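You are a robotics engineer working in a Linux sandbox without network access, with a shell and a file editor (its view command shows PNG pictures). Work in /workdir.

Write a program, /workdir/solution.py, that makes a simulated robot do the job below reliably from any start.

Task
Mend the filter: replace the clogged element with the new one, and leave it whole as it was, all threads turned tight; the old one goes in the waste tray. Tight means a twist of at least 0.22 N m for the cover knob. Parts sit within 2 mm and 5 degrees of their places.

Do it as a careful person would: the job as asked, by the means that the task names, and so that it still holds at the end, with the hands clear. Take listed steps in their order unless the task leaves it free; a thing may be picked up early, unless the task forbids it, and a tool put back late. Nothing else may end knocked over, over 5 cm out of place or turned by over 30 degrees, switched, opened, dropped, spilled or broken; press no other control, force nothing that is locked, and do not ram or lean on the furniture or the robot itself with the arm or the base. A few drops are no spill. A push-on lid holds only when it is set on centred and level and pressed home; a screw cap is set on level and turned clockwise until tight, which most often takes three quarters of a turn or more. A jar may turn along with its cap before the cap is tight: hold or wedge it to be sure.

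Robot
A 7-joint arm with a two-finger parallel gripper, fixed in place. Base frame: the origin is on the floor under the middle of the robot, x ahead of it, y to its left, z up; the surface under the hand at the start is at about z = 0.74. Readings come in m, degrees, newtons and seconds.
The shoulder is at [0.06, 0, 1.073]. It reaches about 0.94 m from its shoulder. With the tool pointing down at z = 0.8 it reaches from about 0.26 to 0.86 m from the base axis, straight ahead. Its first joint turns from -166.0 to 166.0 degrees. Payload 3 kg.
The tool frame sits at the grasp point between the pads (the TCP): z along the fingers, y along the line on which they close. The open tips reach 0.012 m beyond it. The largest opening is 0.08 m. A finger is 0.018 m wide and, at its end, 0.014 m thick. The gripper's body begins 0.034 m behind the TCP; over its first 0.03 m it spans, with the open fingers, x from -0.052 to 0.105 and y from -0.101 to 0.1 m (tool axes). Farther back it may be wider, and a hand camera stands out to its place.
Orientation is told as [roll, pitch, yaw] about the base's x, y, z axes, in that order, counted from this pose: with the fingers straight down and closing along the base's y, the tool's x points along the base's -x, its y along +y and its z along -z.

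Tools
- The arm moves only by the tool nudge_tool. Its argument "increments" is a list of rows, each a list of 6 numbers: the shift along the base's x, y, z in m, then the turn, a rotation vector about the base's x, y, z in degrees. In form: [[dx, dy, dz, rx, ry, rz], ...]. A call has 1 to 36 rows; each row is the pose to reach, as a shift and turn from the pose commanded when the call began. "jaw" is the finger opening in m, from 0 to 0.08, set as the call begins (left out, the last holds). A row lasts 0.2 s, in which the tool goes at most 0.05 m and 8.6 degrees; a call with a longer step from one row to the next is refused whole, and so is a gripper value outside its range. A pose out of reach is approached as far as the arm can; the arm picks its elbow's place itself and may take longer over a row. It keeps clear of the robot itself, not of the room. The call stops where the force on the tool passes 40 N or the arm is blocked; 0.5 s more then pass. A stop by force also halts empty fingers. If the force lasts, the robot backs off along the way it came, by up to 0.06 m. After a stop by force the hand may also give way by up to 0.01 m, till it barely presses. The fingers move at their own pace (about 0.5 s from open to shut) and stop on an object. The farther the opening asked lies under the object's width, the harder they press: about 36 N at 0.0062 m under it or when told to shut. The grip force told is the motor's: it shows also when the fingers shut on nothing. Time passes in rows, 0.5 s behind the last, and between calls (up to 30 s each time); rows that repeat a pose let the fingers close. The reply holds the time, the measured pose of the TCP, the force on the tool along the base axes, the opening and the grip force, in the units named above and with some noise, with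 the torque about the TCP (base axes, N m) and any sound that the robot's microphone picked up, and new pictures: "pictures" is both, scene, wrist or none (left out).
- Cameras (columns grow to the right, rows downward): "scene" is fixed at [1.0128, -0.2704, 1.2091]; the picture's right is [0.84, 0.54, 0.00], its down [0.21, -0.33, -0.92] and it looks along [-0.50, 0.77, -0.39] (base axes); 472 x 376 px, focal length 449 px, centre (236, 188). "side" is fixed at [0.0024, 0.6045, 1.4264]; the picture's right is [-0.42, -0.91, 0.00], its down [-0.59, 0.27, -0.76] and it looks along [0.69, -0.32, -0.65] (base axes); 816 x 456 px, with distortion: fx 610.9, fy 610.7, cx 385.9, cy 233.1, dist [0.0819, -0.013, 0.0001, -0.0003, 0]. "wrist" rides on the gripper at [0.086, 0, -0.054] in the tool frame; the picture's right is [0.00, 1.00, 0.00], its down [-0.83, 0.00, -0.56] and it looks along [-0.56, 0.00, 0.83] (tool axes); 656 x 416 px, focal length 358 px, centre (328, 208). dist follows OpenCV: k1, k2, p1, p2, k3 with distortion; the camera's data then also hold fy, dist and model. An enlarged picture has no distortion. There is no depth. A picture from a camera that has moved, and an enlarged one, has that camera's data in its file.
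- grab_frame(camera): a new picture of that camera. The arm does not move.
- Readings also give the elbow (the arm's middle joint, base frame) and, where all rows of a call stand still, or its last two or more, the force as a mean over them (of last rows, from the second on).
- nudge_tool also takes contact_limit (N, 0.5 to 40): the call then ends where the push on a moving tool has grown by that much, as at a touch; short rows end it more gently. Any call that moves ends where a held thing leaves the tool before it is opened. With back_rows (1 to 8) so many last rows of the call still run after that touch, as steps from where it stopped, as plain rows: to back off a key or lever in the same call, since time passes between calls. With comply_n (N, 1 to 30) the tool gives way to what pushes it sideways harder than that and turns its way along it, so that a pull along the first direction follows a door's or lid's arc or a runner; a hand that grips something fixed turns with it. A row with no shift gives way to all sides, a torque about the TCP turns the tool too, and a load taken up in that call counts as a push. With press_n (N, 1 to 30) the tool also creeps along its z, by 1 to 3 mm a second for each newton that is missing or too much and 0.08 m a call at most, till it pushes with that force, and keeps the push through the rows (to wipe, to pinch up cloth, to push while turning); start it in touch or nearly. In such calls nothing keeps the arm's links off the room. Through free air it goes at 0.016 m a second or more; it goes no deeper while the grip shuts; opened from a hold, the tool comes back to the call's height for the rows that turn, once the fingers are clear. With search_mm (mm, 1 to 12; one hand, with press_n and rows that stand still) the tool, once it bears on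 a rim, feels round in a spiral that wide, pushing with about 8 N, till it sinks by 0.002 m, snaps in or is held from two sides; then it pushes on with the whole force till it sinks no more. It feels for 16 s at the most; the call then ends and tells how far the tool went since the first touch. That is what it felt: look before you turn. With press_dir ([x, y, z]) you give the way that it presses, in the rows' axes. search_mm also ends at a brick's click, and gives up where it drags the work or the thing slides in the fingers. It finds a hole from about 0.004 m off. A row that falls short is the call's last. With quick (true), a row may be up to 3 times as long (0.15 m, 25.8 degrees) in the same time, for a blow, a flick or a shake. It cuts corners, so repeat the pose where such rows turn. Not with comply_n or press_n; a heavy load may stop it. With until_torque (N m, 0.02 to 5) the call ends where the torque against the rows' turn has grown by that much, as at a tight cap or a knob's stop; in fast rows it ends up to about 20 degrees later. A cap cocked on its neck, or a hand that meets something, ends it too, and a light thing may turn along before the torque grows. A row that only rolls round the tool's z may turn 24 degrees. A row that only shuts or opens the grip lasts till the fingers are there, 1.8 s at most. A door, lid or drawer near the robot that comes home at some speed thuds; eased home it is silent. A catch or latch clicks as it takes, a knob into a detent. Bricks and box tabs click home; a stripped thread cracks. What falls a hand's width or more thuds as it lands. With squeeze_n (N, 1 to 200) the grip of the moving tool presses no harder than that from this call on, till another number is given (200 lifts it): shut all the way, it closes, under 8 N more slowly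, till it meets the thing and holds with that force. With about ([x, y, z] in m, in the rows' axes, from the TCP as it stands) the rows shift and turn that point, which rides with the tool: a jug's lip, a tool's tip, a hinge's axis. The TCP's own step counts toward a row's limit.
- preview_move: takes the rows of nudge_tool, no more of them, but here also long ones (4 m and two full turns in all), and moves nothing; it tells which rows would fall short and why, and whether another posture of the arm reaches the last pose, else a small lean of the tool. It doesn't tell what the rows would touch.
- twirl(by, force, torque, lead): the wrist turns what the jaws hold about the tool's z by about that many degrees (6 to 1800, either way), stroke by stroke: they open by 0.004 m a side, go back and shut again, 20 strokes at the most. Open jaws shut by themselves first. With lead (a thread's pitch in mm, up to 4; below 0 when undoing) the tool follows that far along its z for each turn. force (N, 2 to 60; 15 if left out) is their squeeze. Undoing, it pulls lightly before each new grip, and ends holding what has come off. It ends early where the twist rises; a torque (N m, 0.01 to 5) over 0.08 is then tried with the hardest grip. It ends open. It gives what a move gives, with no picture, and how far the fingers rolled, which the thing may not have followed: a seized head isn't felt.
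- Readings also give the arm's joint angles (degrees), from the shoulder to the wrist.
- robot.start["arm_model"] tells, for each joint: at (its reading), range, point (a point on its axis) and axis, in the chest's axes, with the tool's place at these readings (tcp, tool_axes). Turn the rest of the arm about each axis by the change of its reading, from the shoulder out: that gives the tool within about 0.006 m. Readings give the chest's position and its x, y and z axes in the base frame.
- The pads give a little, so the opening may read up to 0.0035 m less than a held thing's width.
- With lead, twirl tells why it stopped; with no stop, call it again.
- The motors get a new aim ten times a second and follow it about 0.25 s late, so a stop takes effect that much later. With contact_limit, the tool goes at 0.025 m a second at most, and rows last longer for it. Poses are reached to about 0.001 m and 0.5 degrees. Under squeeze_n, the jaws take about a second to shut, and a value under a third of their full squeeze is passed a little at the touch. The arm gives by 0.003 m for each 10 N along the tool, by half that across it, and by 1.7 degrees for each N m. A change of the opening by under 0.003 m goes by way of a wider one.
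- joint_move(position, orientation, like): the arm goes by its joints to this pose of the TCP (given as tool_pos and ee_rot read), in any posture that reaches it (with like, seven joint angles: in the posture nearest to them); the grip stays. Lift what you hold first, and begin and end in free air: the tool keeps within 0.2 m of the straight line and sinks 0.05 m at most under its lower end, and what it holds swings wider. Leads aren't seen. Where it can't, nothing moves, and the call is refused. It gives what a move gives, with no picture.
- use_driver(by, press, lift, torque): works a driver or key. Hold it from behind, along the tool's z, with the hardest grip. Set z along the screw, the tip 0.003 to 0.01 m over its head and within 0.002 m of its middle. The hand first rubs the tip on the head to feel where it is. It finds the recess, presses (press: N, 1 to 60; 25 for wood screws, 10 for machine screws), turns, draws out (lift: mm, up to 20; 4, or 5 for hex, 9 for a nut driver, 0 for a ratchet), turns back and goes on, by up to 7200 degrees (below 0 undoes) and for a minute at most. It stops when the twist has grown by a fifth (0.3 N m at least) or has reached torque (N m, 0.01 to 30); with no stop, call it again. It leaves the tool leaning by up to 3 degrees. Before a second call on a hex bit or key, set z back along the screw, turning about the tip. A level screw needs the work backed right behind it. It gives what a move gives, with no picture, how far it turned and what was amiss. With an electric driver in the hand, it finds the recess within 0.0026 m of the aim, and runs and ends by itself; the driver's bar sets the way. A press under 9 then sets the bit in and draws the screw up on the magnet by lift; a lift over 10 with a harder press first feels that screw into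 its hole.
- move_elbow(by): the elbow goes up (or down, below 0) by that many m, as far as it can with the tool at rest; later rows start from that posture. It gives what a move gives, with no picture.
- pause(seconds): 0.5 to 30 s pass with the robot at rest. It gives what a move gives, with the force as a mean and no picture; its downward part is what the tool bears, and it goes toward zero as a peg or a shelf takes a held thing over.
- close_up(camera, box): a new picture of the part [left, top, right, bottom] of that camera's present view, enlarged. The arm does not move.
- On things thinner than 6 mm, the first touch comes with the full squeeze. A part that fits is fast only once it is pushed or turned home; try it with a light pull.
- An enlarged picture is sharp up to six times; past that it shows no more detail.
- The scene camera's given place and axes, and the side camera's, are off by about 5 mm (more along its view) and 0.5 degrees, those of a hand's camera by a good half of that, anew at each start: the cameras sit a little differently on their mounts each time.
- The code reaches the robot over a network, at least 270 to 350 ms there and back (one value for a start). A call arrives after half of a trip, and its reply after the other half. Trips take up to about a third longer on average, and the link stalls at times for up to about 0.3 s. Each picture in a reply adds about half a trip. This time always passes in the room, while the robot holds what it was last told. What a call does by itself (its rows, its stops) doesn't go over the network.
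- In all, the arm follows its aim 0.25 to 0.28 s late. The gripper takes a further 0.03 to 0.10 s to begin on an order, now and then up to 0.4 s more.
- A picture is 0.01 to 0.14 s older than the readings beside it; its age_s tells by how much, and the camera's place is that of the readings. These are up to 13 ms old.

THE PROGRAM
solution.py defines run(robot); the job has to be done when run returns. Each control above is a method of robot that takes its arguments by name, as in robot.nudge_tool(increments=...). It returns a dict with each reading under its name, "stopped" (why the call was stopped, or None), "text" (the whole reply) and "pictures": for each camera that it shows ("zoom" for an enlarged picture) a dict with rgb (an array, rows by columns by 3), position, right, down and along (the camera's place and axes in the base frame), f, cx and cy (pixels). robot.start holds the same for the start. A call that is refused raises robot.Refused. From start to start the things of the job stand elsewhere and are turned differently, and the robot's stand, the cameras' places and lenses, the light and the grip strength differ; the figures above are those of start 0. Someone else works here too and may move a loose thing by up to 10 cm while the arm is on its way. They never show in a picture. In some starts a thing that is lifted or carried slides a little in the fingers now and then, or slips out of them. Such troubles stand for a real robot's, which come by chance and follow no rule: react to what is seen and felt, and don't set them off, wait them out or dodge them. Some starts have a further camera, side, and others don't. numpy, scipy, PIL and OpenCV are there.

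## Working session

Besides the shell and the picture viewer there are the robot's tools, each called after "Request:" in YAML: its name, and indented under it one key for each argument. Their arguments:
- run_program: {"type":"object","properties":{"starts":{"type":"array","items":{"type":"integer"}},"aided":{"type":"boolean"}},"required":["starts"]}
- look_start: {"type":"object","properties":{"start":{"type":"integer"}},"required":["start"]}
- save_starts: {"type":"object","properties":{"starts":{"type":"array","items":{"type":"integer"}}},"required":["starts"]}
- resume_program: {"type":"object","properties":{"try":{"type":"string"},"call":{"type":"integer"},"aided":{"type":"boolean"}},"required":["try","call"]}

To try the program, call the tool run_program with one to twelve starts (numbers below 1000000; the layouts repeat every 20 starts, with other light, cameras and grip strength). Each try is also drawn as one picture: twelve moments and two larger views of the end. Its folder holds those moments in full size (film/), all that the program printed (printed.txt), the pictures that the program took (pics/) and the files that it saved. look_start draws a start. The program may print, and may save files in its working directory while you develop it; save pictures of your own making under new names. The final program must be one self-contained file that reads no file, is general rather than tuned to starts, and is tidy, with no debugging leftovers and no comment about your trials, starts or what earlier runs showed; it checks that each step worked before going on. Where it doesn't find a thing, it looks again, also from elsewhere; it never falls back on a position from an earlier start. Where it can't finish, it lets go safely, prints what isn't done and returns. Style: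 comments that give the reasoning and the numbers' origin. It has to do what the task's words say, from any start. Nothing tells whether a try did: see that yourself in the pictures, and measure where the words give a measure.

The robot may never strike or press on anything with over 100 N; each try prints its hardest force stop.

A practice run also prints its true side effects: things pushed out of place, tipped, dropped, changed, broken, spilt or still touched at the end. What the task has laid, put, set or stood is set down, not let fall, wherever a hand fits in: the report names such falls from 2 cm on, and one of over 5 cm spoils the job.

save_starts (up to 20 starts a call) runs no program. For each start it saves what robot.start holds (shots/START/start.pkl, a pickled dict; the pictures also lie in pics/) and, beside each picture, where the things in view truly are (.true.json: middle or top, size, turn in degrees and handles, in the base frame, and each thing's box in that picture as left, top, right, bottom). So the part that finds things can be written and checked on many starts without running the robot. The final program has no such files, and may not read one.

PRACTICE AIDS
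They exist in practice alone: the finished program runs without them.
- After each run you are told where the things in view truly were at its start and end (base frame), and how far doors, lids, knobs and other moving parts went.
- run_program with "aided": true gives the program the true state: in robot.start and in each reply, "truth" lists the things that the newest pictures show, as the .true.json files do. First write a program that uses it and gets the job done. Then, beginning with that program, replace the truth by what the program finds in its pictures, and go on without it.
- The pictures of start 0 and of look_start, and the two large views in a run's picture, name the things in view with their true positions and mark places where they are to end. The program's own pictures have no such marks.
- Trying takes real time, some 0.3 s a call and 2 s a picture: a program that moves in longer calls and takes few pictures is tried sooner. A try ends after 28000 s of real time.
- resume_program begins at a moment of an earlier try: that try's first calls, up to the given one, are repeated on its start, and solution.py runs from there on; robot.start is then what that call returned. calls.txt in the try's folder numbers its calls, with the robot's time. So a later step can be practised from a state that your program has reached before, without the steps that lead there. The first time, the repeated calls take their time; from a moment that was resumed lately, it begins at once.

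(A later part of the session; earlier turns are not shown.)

View /tmp/m_wrist_0.png

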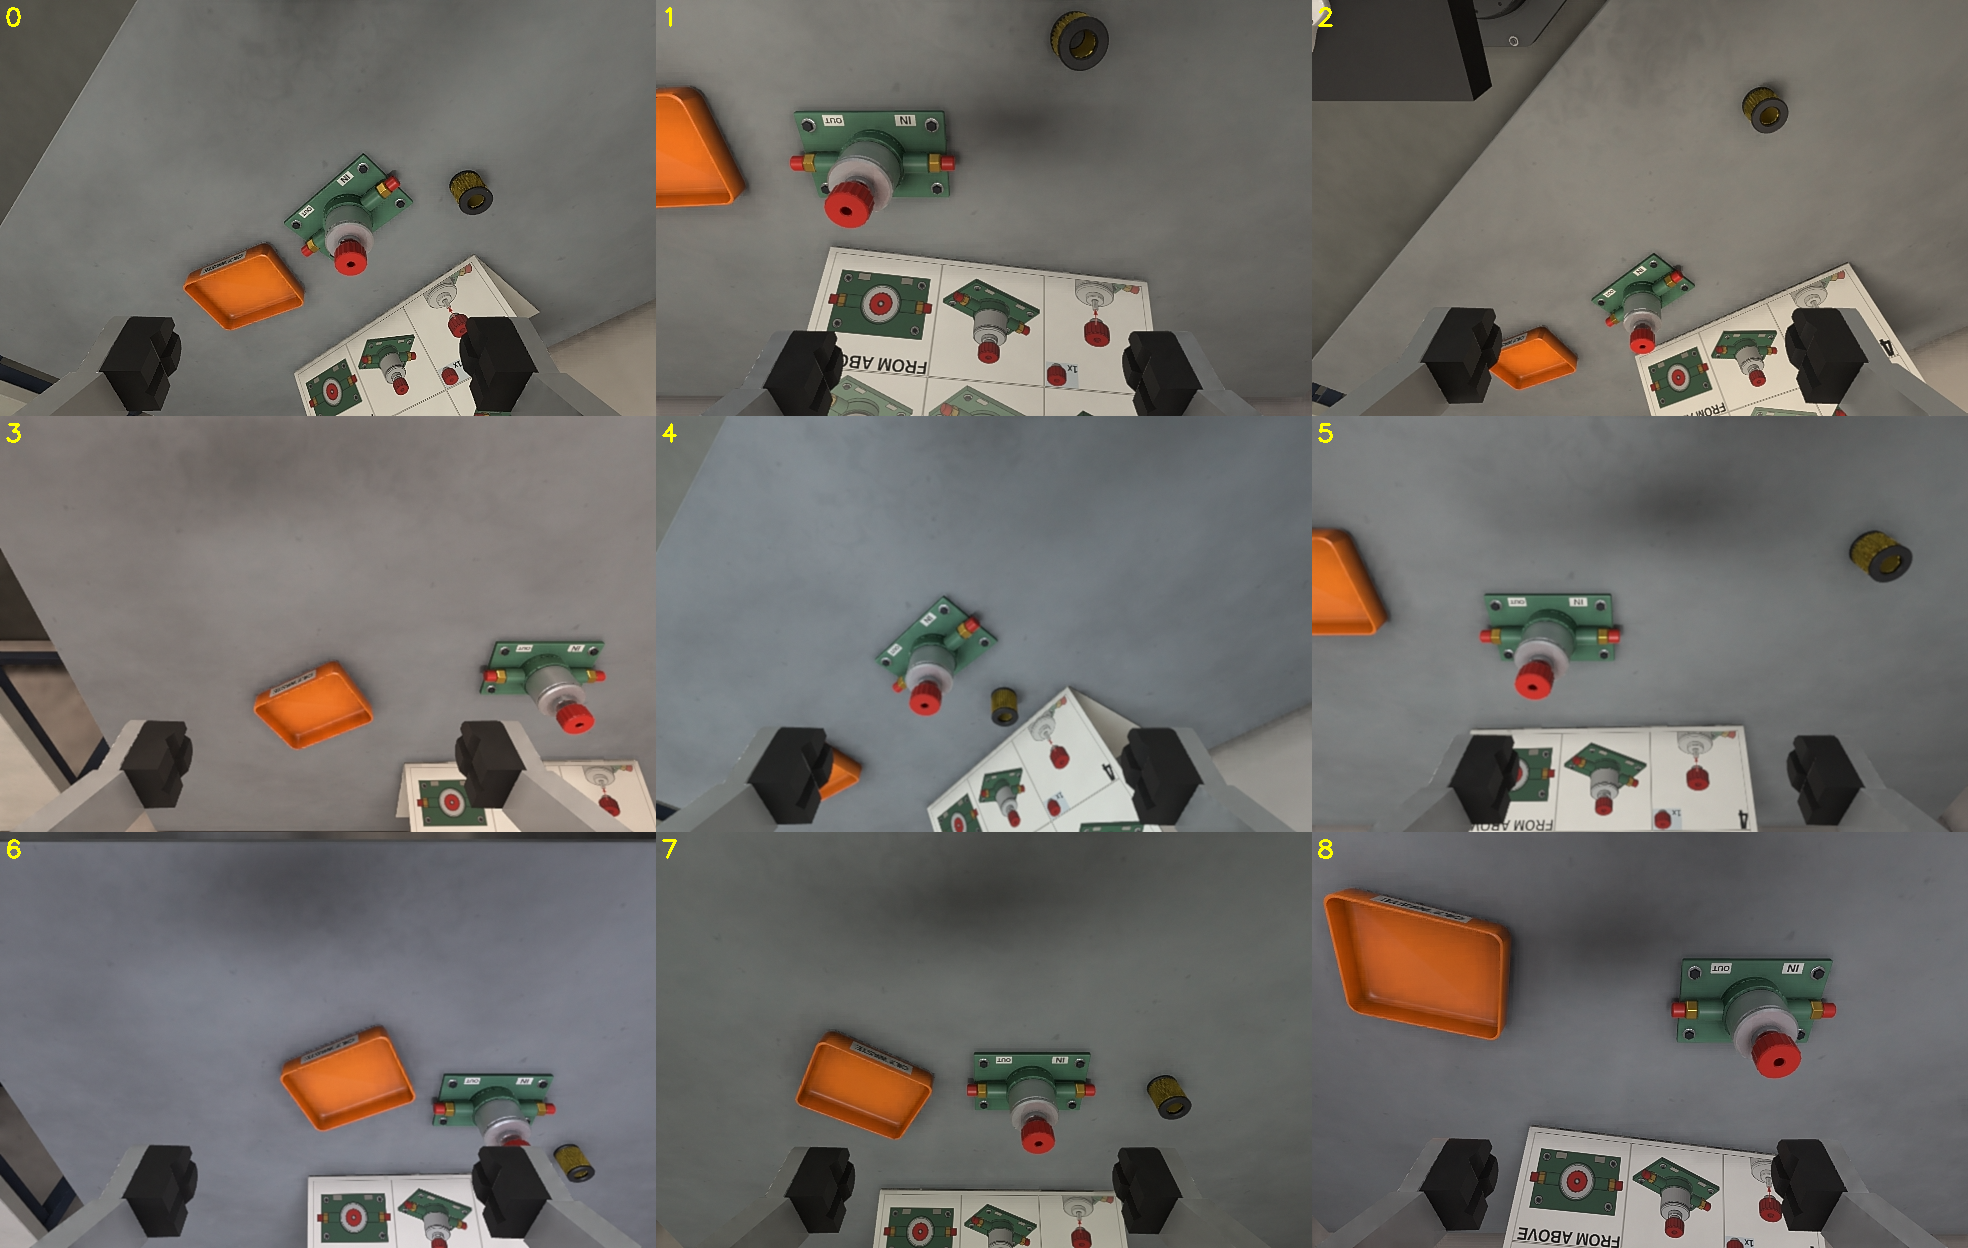

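View /tmp/m_wrist_1.png

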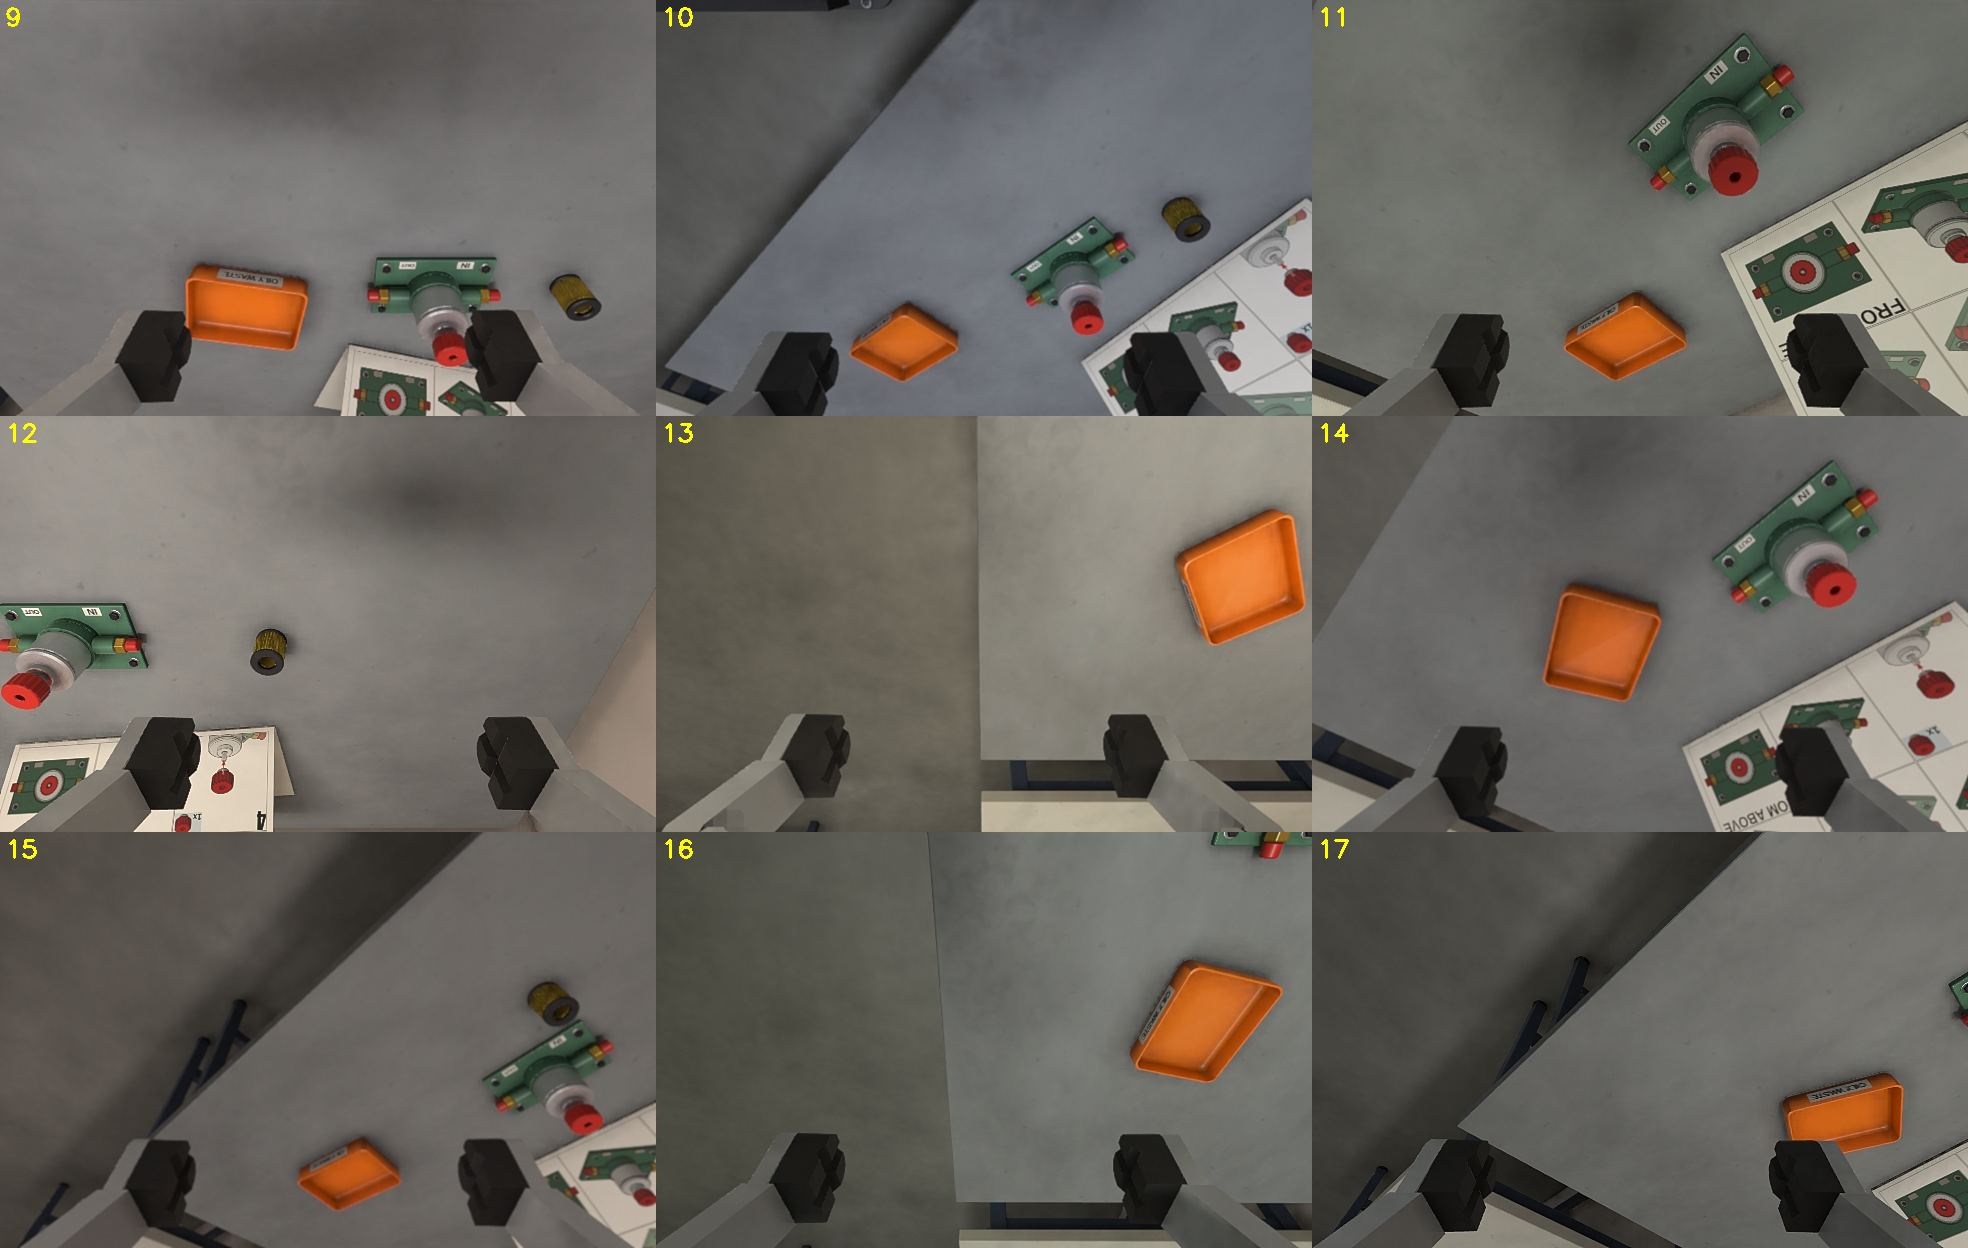

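View /tmp/m_scene_0.png

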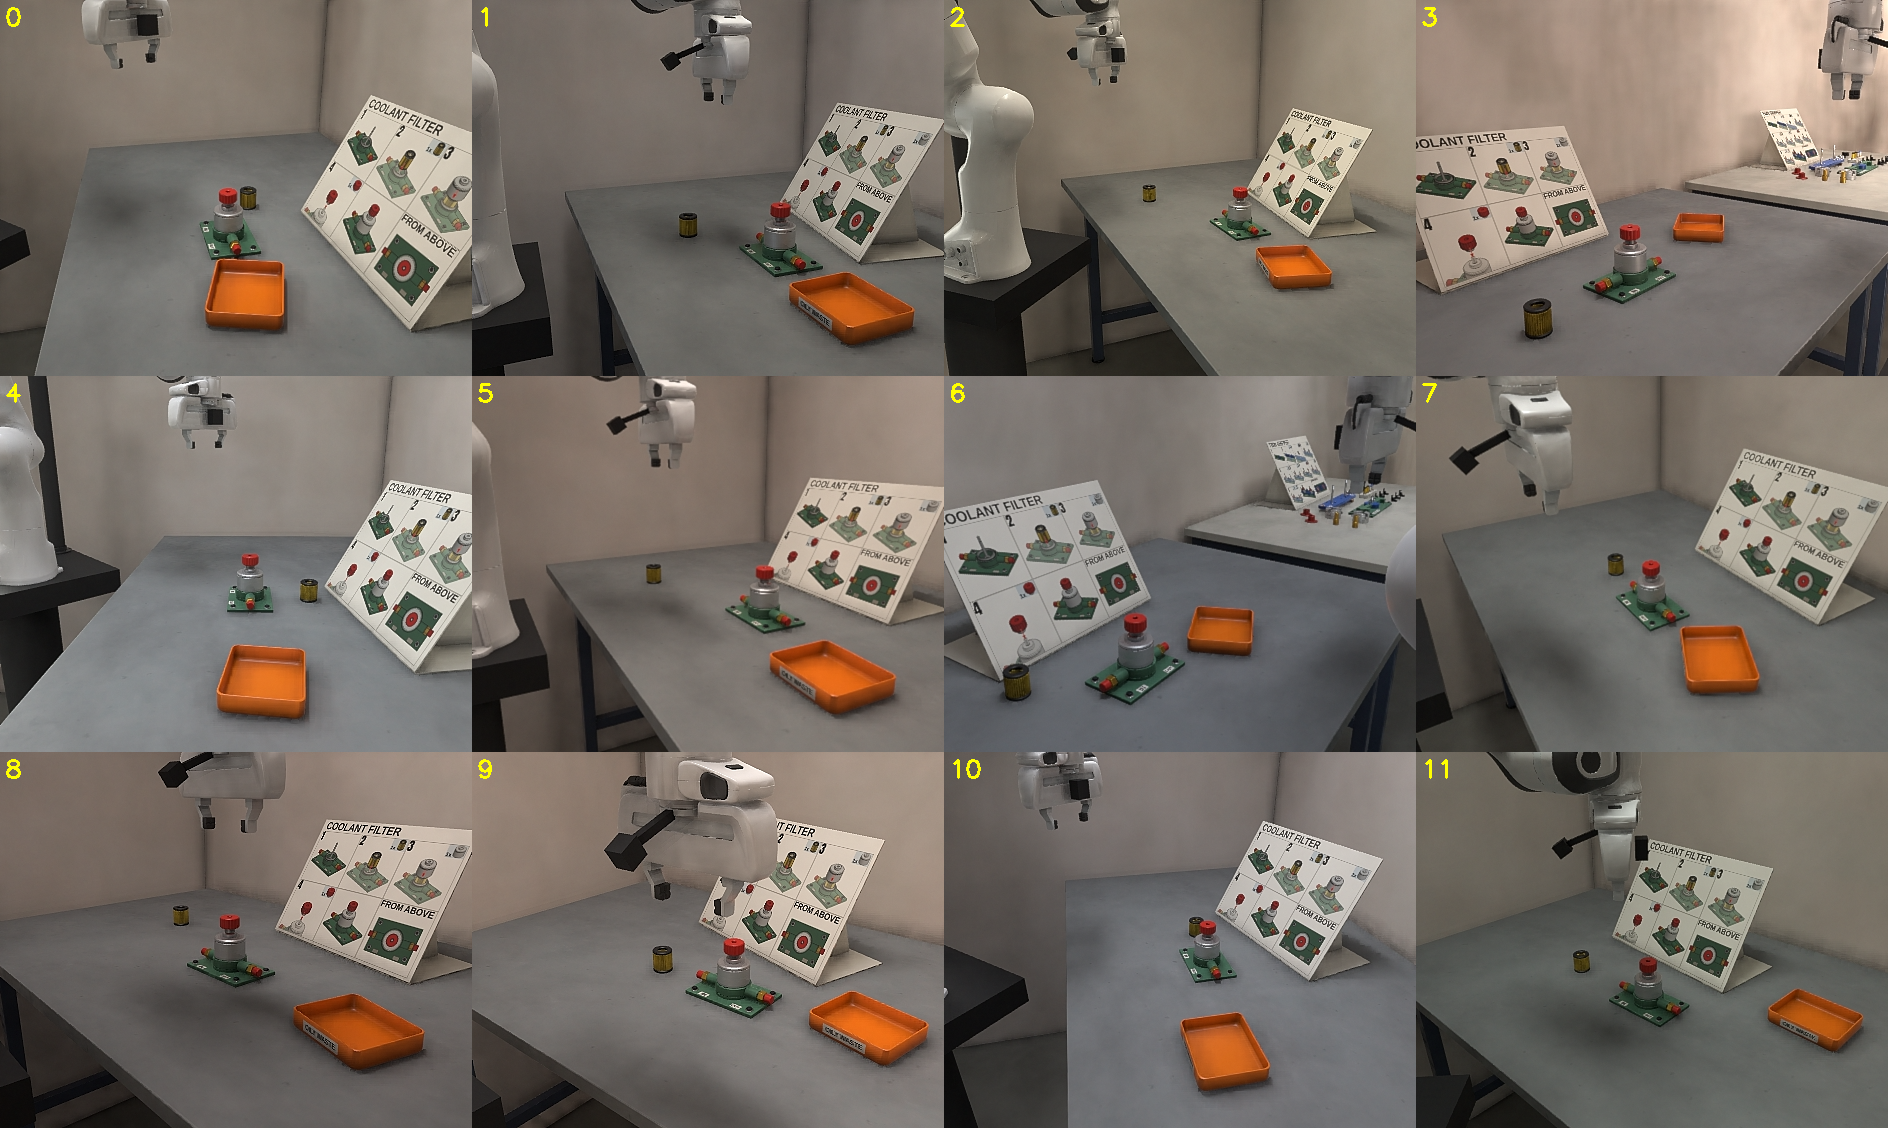

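View /tmp/m_scene_1.png

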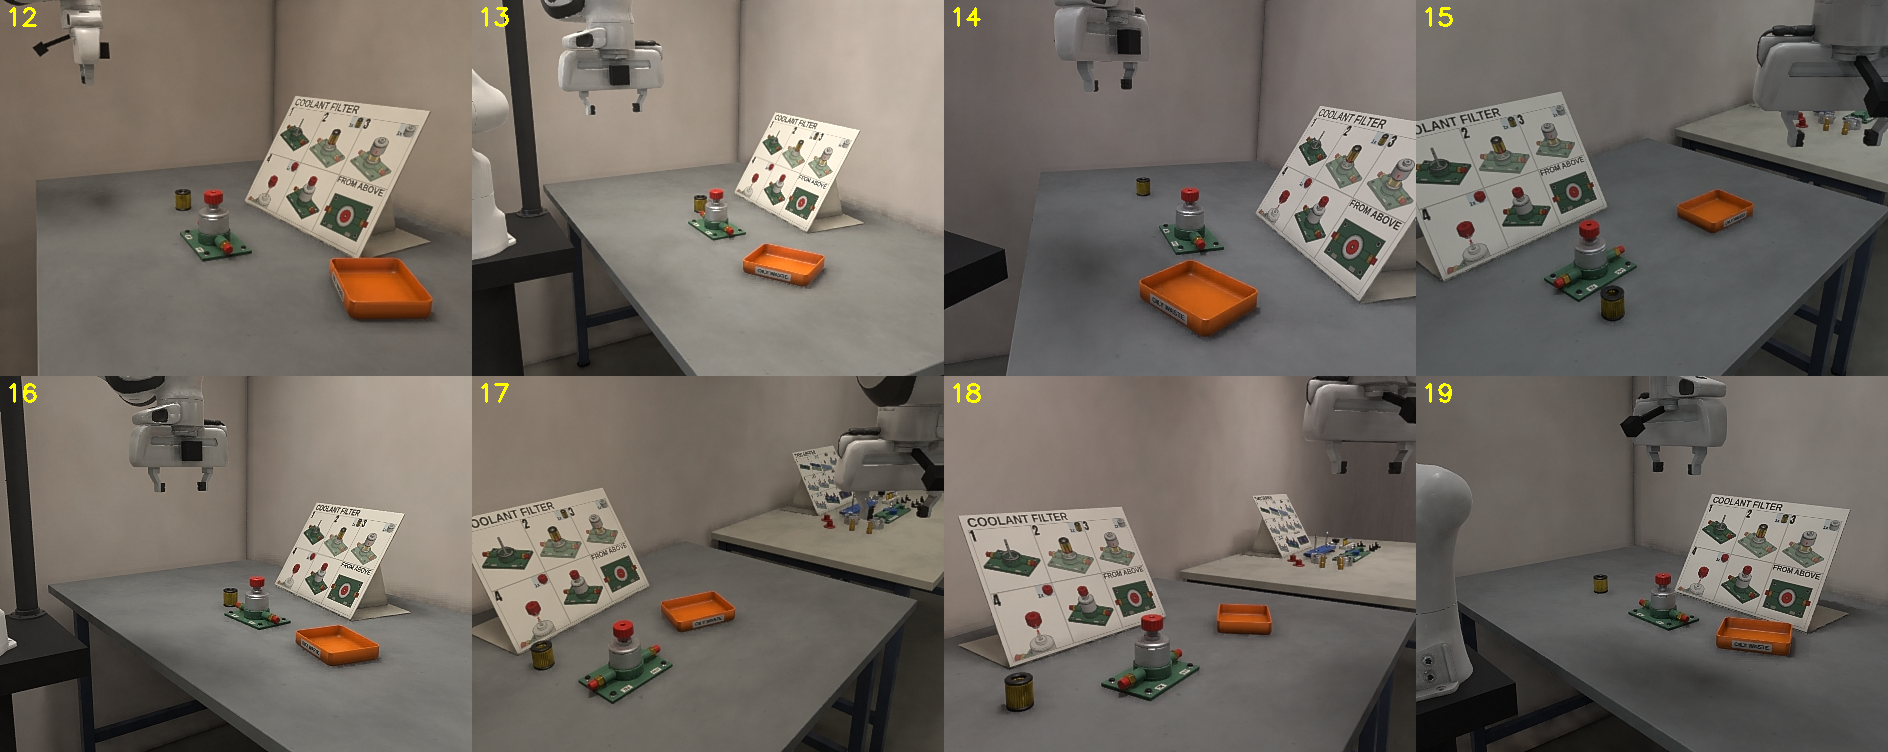

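```bash
cd /workdir; cat > solution.py <<'E'
import numpy as np, cv2
def run(robot):
    print(robot.start['truth'])
    print([m for m in dir(robot) if not m.startswith('_')])
    for cam,box in [('side',[30,30,320,340]),('side',[80,130,230,250]),('side',[170,60,300,170]),('side',[150,170,290,340]),('side',[280,255,400,385]),('wrist',[300,190,400,290]),('wrist',[440,160,500,225]),('scene',[195,175,275,265])]:
        r=robot.close_up(camera=cam,box=box)
        z=r['pictures']['zoom']
        print({k:(v if k!='rgb' else v.shape) for k,v in z.items()})
    print(r)
E
```

```text
(no output)
```

Request:
run_program:
  starts: [0]
  aided: true

```text
start 0: the program ran to its end; ended at 4 s after 8 calls; force stops 0; side effects: none; picture: runs/002_start0/film.png
truly, at the start (base frame, m): new element middle [0.515, 0.569, 0.763], turned -135.0 degrees; filter cover middle [0.559, 0.417, 0.794], turned -45.0 degrees; cover knob middle [0.559, 0.417, 0.833], turned -45.0 degrees; waste tray inside top [0.696, 0.263, 0.744], turned -63.0 degrees
truly, at the end (base frame, m): new element middle [0.515, 0.569, 0.763], turned -135.0 degrees; filter cover middle [0.559, 0.417, 0.794], turned -45.0 degrees; cover knob middle [0.559, 0.417, 0.833], turned -45.0 degrees; waste tray inside top [0.696, 0.263, 0.744], turned -63.0 degrees
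 3)}
{'position': array([0.277 , 0.389 , 1.1481]), 'right': array([-7.e-04,  1.e+00,  4.e-04]), 'down': array([8.271e-01, 5.000e-04, 5.621e-01]), 'along': array([ 5.621e-01,  7.000e-04, -8.271e-01]), 'f': 2288.3, 'cx': -580.8, 'cy': 307.2, 'age_s': 0.031, 'rgb': (416, 656, 3)}
{'position': array([ 1.0128, -0.2704,  1.2091]), 'right': array([0.8425, 0.5387, 0.    ]), 'down': array([ 0.2123, -0.332 , -0.9191]), 'along': array([-0.4951,  0.7743, -0.394 ]), 'f': 1874.3, 'cx': 240.2, 'cy': 54.3, 'age_s': 0.104, 'rgb': (376, 472, 3)}
{'stopped': None, 'text': '4.18 times; it has an f, cx and cy of its own', '4.18 times; it has an f, cx and cy of its own': '', 'truth': [{'name': 'new element', 'centre': [0.515, 0.569, 0.763], 'size': [0.04, 0.04, 0.046], 'yaw': -135.0, 'tilt': 0, 'foot_top_z': [0.74, 0.786]}, {'name': 'filter cover', 'centre': [0.559, 0.417, 0.794], 'size': [0.06, 0.06, 0.048], 'yaw': -45.0, 'tilt': 0, 'foot_top_z': [0.77, 0.818]}, {'name': 'cover knob', 'centre': [0.559, 0.417, 0.833], 'size': [0.036, 0.036, 0.03], 'yaw': -45.0, 'tilt': 0, 'foot_top_z': [0.818, 0.848]}, {'name': 'waste tray inside', 'top': [0.696, 0.263, 0.744], 'size': [0.144, 0.114], 'yaw': -63.0}], 'pictures': {'zoom': {'position': array([ 1.0128, -0.2704,  1.2091]), 'right': array([0.8425, 0.5387, 0.    ]), 'down': array([ 0.2123, -0.332 , -0.9191]), 'along': array([-0.4951,  0.7743, -0.394 ]), 'f': 1874.3, 'cx': 240.2, 'cy': 54.3, 'age_s': 0.104, 'rgb': array([[[ 96,  96,  94],
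        [ 96,  97,  94],
        [ 97,  97,  94],
        ...,
        [104, 103,  98],
        [103, 103,  98],
        [104, 103,  99]],

       [[ 97,  98,  94],
        [ 96,  97,  94],
        [ 97,  97,  94],
        ...,
        [103, 102,  98],
        [103, 102,  99],
        [104, 104, 101]],

       [[ 97,  98,  95],
        [ 96,  97,  95],
        [ 96,  96,  94],
        ...,
        [104, 102,  99],
        [103, 102, 100],
        [105, 105, 102]],

       ...,

       [[114, 112, 111],
        [112, 111, 110],
        [112, 111, 109],
        ...,
        [120, 119, 115],
        [120, 118, 115],
        [120, 119, 116]],

       [[112, 112, 110],
        [113, 112, 111],
        [113, 113, 110],
        ...,
        [120, 119, 116],
        [120, 119, 116],
        [120, 120, 117]],

       [[113, 113, 110],
        [114, 113, 110],
        [113, 112, 109],
        ...,
        [120, 120, 117],
        [119, 119, 115],
        [118, 120, 115]]], shape=(376, 472, 3), dtype=uint8)}}}
```

```bash
cd /workdir; ls runs/002_start0 runs/002_start0/pics; cat runs/002_start0/calls.txt; head -c 1500 runs/002_start0/printed.txt; python3 - <<'E'
import cv2,glob,numpy as np
fs=sorted(glob.glob('/workdir/runs/002_start0/pics/*zoom*.png'))
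ims=[cv2.imread(f) for f in fs]
def pad(i): 
    o=np.zeros((456,816,3),np.uint8); o[:i.shape[0],:i.shape[1]]=i; return o
ims=[pad(i) for i in ims]
cv2.imwrite('/tmp/a.png',np.vstack([np.hstack(ims[0:2]),np.hstack(ims[2:4])]))
cv2.imwrite('/tmp/b.png',np.vstack([np.hstack(ims[4:6]),np.hstack(ims[6:8])]))
E
```

```text
runs/002_start0:
calls.txt
film
film.png
pics
printed.txt
solution.py

runs/002_start0/pics:
000_scene.json
000_scene.png
000_side.json
000_side.png
000_wrist.json
000_wrist.png
001_zoom.json
001_zoom.png
002_zoom.json
002_zoom.png
003_zoom.json
003_zoom.png
004_zoom.json
004_zoom.png
005_zoom.json
005_zoom.png
006_zoom.json
006_zoom.png
007_zoom.json
007_zoom.png
008_zoom.json
008_zoom.png
1 0.2 s close_up
2 0.7 s close_up
3 1.2 s close_up
4 1.8 s close_up
5 2.2 s close_up
6 2.8 s close_up
7 3.2 s close_up
8 3.7 s close_up
[{'name': 'new element', 'centre': [0.515, 0.569, 0.763], 'size': [0.04, 0.04, 0.046], 'yaw': -135.0, 'tilt': 0, 'foot_top_z': [0.74, 0.786]}, {'name': 'filter cover', 'centre': [0.559, 0.417, 0.794], 'size': [0.06, 0.06, 0.048], 'yaw': -45.0, 'tilt': 0, 'foot_top_z': [0.77, 0.818]}, {'name': 'cover knob', 'centre': [0.559, 0.417, 0.833], 'size': [0.036, 0.036, 0.03], 'yaw': -45.0, 'tilt': 0, 'foot_top_z': [0.818, 0.848]}, {'name': 'waste tray inside', 'top': [0.696, 0.263, 0.744], 'size': [0.144, 0.114], 'yaw': -63.0}]
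['Refused', 'start']
{'position': array([0.0024, 0.6045, 1.4264]), 'right': array([-0.4235, -0.9059,  0.    ]), 'down': array([-0.5855,  0.2737, -0.7631]), 'along': array([ 0.6913, -0.3232, -0.6463]), 'f': 898.2, 'cx': 612.9, 'cy': 295.9, 'age_s': 0.112, 'rgb': (453, 816, 3)}
{'position': array([0.0024, 0.6045, 1.4264]), 'right': array([-0.4235, -0.9059,  0.    ]), 'down': array([-0.5855,  0.2737, -0.7631]), 'along': array([ 0.6913, -0.3232, -0.6463]), 'f': 2321.2, 'cx': 1271.9, 'cy': 388.8, 'age_s': 0.066, 'rgb': (453, 816, 3)}
{'position': array([0.0024, 0.6045, 1.4264]), 'right': array([-0.4235, -0.9059,  0.    ]), 'down': array([-0.5855,  0.2737, -0.7631]), 'along': array([ 0.6913, -0.3232, -0.6463]), 'f': 2528.6, 'cx': 1026.2, 'cy': 711.0, 'age_s': 0.067, 'rgb': (453, 816, 3)}
{'position': array([0.0024, 0.6045, 1.4264]), 'right': array([-0.4235, -0.9059,  0.    ]), 'down': array([-0.5855,  0.2737, -0.7631]), 'along': array([ 0.6913, -0.3232, -0.6463]), '
```

View /tmp/a.png

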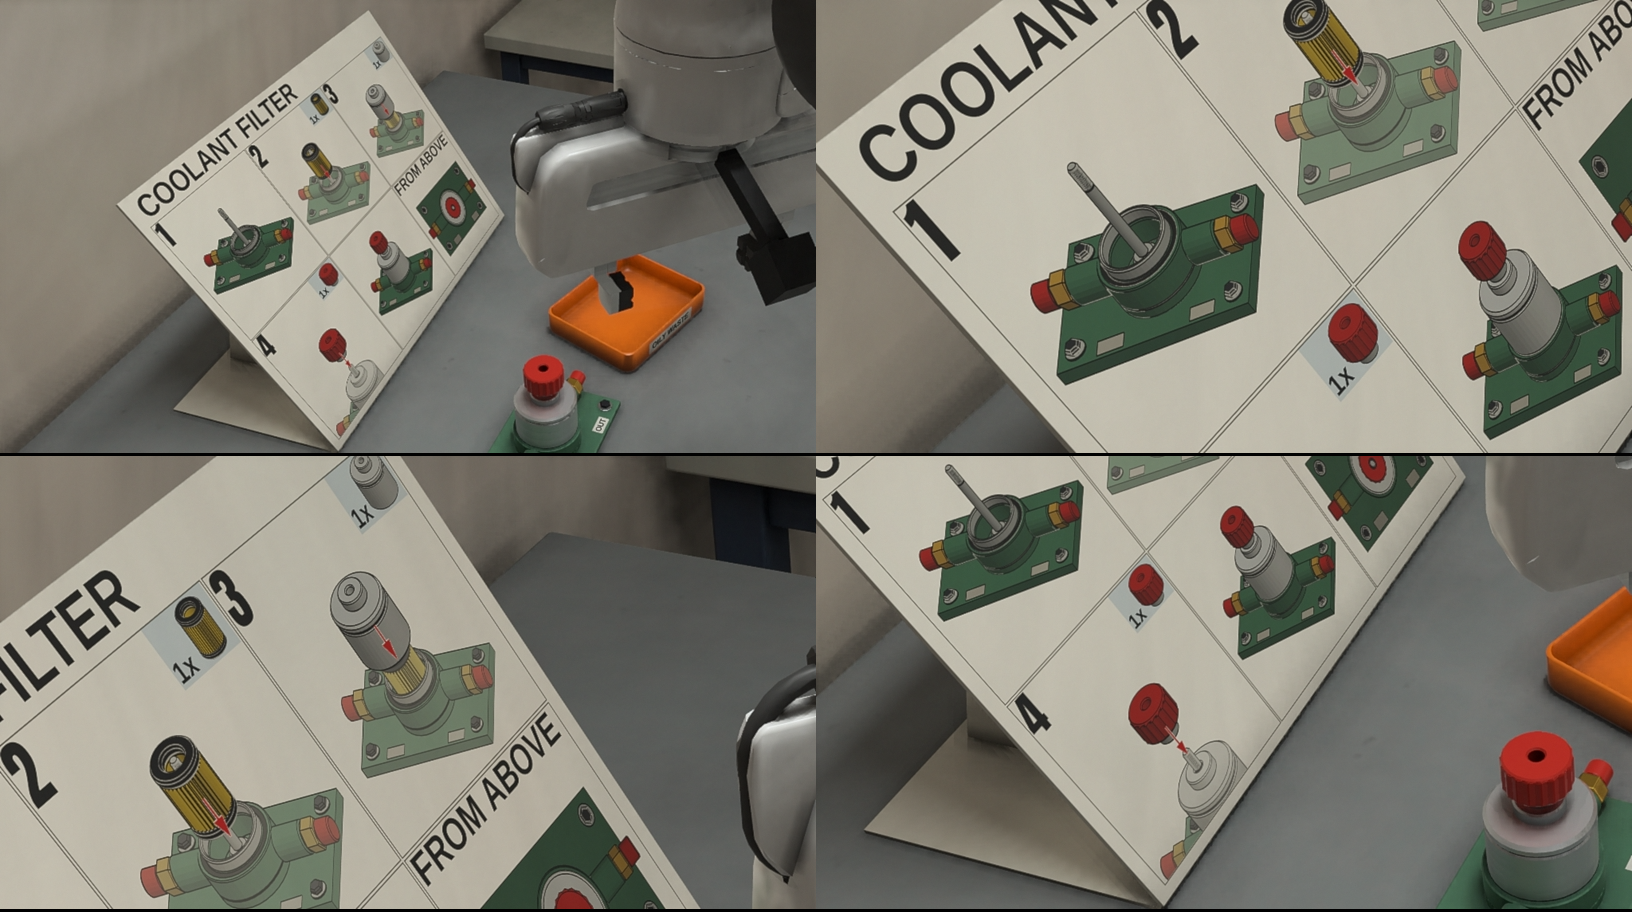

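View /tmp/b.png

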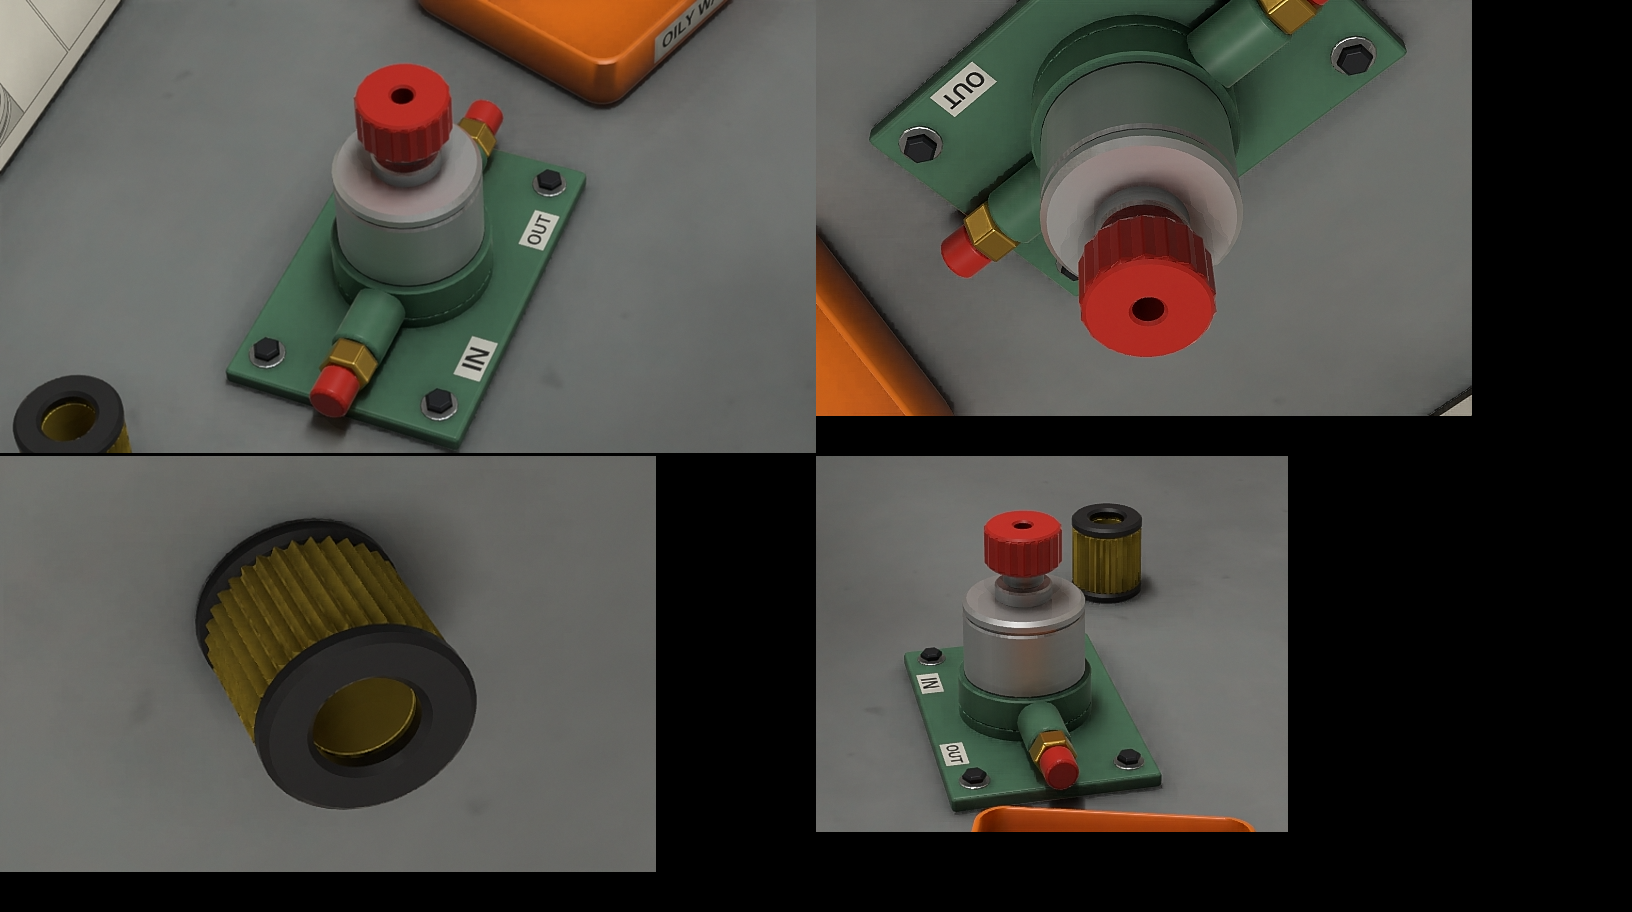

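```bash
mkdir -p /workdir/dev; cd /workdir; cat > dev/lib0.py <<'E'
import numpy as np, cv2, math
from scipy.spatial.transform import Rotation as Rot
class Arm:
    def __init__(s, robot):
        s.r=robot; s.last=robot.start; s.truth={}
        s.note(robot.start)
    def note(s,r):
        if 'tool_pos' in r: s.last=r
        for t in r.get('truth',[]): s.truth[t['name']]=t
        return r
    @property
    def p(s): return np.array(s.last['tool_pos'])
    @property
    def R(s): return Rot.from_euler('xyz',s.last['ee_rot'],degrees=True)
    def log(s,tag,r):
        extra=[l for l in r['text'].split('\n') if not l.startswith(('clock','tool_pos','ee_rot','wrist_force','ft_torque','width','gripper_force','joint angles','elbow','chest'))]
        print(tag,r['clock'],r['tool_pos'],r['ee_rot'],'F',r['wrist_force'],'T',r['ft_torque'],'w',r['width'],r['gripper_force'],'|',r['stopped'],extra)
    def call(s,name,tag='',**k):
        r=getattr(s.r,name)(**k); s.note(r)
        if 'tool_pos' in r: s.log(name+' '+tag,r)
        return r
    def go(s,p,yaw=None,step=0.04,rot=None,hold=0,**k):
        d=np.array(p)-s.p
        Rt=rot if rot is not None else (Rot.from_euler('z',yaw,degrees=True) if yaw is not None else s.R)
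        rv=(Rt*s.R.inv()).as_rotvec(degrees=True)
        n=int(max(1,math.ceil(np.linalg.norm(d)/step),math.ceil(np.linalg.norm(rv)/7)))
        rows=[list(np.r_[d,rv]*i/n) for i in range(1,n+1)]
        rows+= [rows[-1]]*hold
        return s.call('nudge_tool',tag='go %s'%np.round(p,4),increments=[[float(x) for x in r] for r in rows],**k)
    def still(s,n=3,**k):
        return s.call('nudge_tool',tag='still %s'%k,increments=[[0]*6]*n,**k)
    def show(s):
        for n,t in s.truth.items(): print('    ',{k:v for k,v in t.items() if k!='box'})
E
cat dev/lib0.py - > solution.py <<'E'
def run(robot):
    a=Arm(robot)
    c=np.array(a.truth['cover knob']['centre']); yaw=a.truth['cover knob']['yaw']+90
    a.go([c[0],c[1],0.97],yaw,pictures='wrist')
    a.go([c[0],c[1],0.97],yaw,pictures='wrist')
    a.go([c[0],c[1],0.90],yaw,pictures='wrist')
    a.go([c[0],c[1],0.87],yaw,pictures='wrist',jaw=0.06)
    a.go([c[0],c[1],0.840],yaw,pictures='wrist',step=0.01)
    a.still(6,jaw=0,squeeze_n=20,pictures='both')
    a.show()
    for i in range(3):
        r=a.call('twirl',by=-360,force=30,lead=-1.25)
        print(r['text'])
        a.still(2,pictures='both'); a.show()
        if r['gripper_force']>3: break
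E
```

```text
(no output)
```

Request:
run_program:
  starts: [0]
  aided: true

```text
start 0: the program ran to its end; ended at 107 s after 12 calls; force stops 0; side effects: none; picture: runs/003_start0/film.png
truly, at the start (base frame, m): new element middle [0.515, 0.569, 0.763], turned -135.0 degrees; filter cover middle [0.559, 0.417, 0.794], turned -45.0 degrees; cover knob middle [0.559, 0.417, 0.833], turned -45.0 degrees; waste tray inside top [0.696, 0.263, 0.744], turned -63.0 degrees
truly, at the end (base frame, m): new element middle [0.515, 0.569, 0.763], turned -135.0 degrees; filter cover middle [0.559, 0.417, 0.794], turned -45.0 degrees; cover knob middle [0.559, 0.417, 0.837], turned -45.0 degrees; waste tray inside top [0.696, 0.263, 0.744], turned -63.0 degrees; waste tray middle [0.696, 0.263, 0.755], turned -63.0 degrees; filter leaflet middle [0.854, 0.537, 0.873], turned -43.0 degrees
 [0.515, 0.569, 0.763], 'size': [0.04, 0.04, 0.046], 'yaw': -135.0, 'tilt': 0, 'foot_top_z': [0.74, 0.786]}
     {'name': 'filter cover', 'centre': [0.559, 0.417, 0.794], 'size': [0.06, 0.06, 0.048], 'yaw': -45.0, 'tilt': 0, 'foot_top_z': [0.77, 0.818]}
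     {'name': 'cover knob', 'centre': [0.559, 0.417, 0.835], 'size': [0.036, 0.036, 0.03], 'yaw': -45.0, 'tilt': 0, 'foot_top_z': [0.82, 0.85]}
     {'name': 'waste tray inside', 'top': [0.696, 0.263, 0.744], 'size': [0.144, 0.114], 'yaw': -63.0}
     {'name': 'waste tray', 'centre': [0.696, 0.263, 0.755], 'size': [0.15, 0.12, 0.03], 'yaw': -63.0, 'tilt': 0, 'foot_top_z': [0.74, 0.77]}
     {'name': 'filter leaflet', 'centre': [0.854, 0.537, 0.873], 'size': [0.42, 0.193, 0.265], 'yaw': -43.0, 'tilt': 0, 'foot_top_z': [0.74, 1.005]}
twirl  105.5 [0.5588, 0.4173, 0.8432] [-0.3, 0.9, -134.7] F [-0.9, 0.6, 0.4] T [-0.02, -0.03, 0.02] w 0.0547 0.2 | None ['mean force: [0.27, -0.02, 0.09]', 'fingers rolled: -360.0', 'strokes: 3']
clock: 105.5
tool_pos: [0.5588, 0.4173, 0.8432]
ee_rot: [-0.3, 0.9, -134.7]
wrist_force: [-0.9, 0.6, 0.4]
mean force: [0.27, -0.02, 0.09]
ft_torque: [-0.02, -0.03, 0.02]
width: 0.0547
gripper_force: 0.2
joint angles: [2.9, 43.9, 41.1, 102.9, -37.8, 47.0, -162.7]
elbow: [0.3193, 0.0699, 1.257]
chest position: [-0.0, 0.0001, 1.0731]
chest axes: [[1.0, 0.0, 0.0], [0.0, 1.0, 0.0], [0.0, 0.0, 1.0]]
fingers rolled: -360.0
strokes: 3
nudge_tool still {'pictures': 'both'} 106.7 [0.5588, 0.4173, 0.8432] [-0.3, 0.9, -134.7] F [-1.1, -0.3, 0.7] T [-0.03, 0.0, 0.01] w 0.0547 0.1 | None ['mean force: [-0.02, -0.01, -0.03]', "joints allow a turn about the tool's z of: [330.0, -50.0]"]
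     {'name': 'new element', 'centre': [0.515, 0.569, 0.763], 'size': [0.04, 0.04, 0.046], 'yaw': -135.0, 'tilt': 0, 'foot_top_z': [0.74, 0.786]}
     {'name': 'filter cover', 'centre': [0.559, 0.417, 0.794], 'size': [0.06, 0.06, 0.048], 'yaw': -45.0, 'tilt': 0, 'foot_top_z': [0.77, 0.818]}
     {'name': 'cover knob', 'centre': [0.559, 0.417, 0.837], 'size': [0.036, 0.036, 0.03], 'yaw': -45.0, 'tilt': 0, 'foot_top_z': [0.822, 0.852]}
     {'name': 'waste tray inside', 'top': [0.696, 0.263, 0.744], 'size': [0.144, 0.114], 'yaw': -63.0}
     {'name': 'waste tray', 'centre': [0.696, 0.263, 0.755], 'size': [0.15, 0.12, 0.03], 'yaw': -63.0, 'tilt': 0, 'foot_top_z': [0.74, 0.77]}
     {'name': 'filter leaflet', 'centre': [0.854, 0.537, 0.873], 'size': [0.42, 0.193, 0.265], 'yaw': -43.0, 'tilt': 0, 'foot_top_z': [0.74, 1.005]}
```

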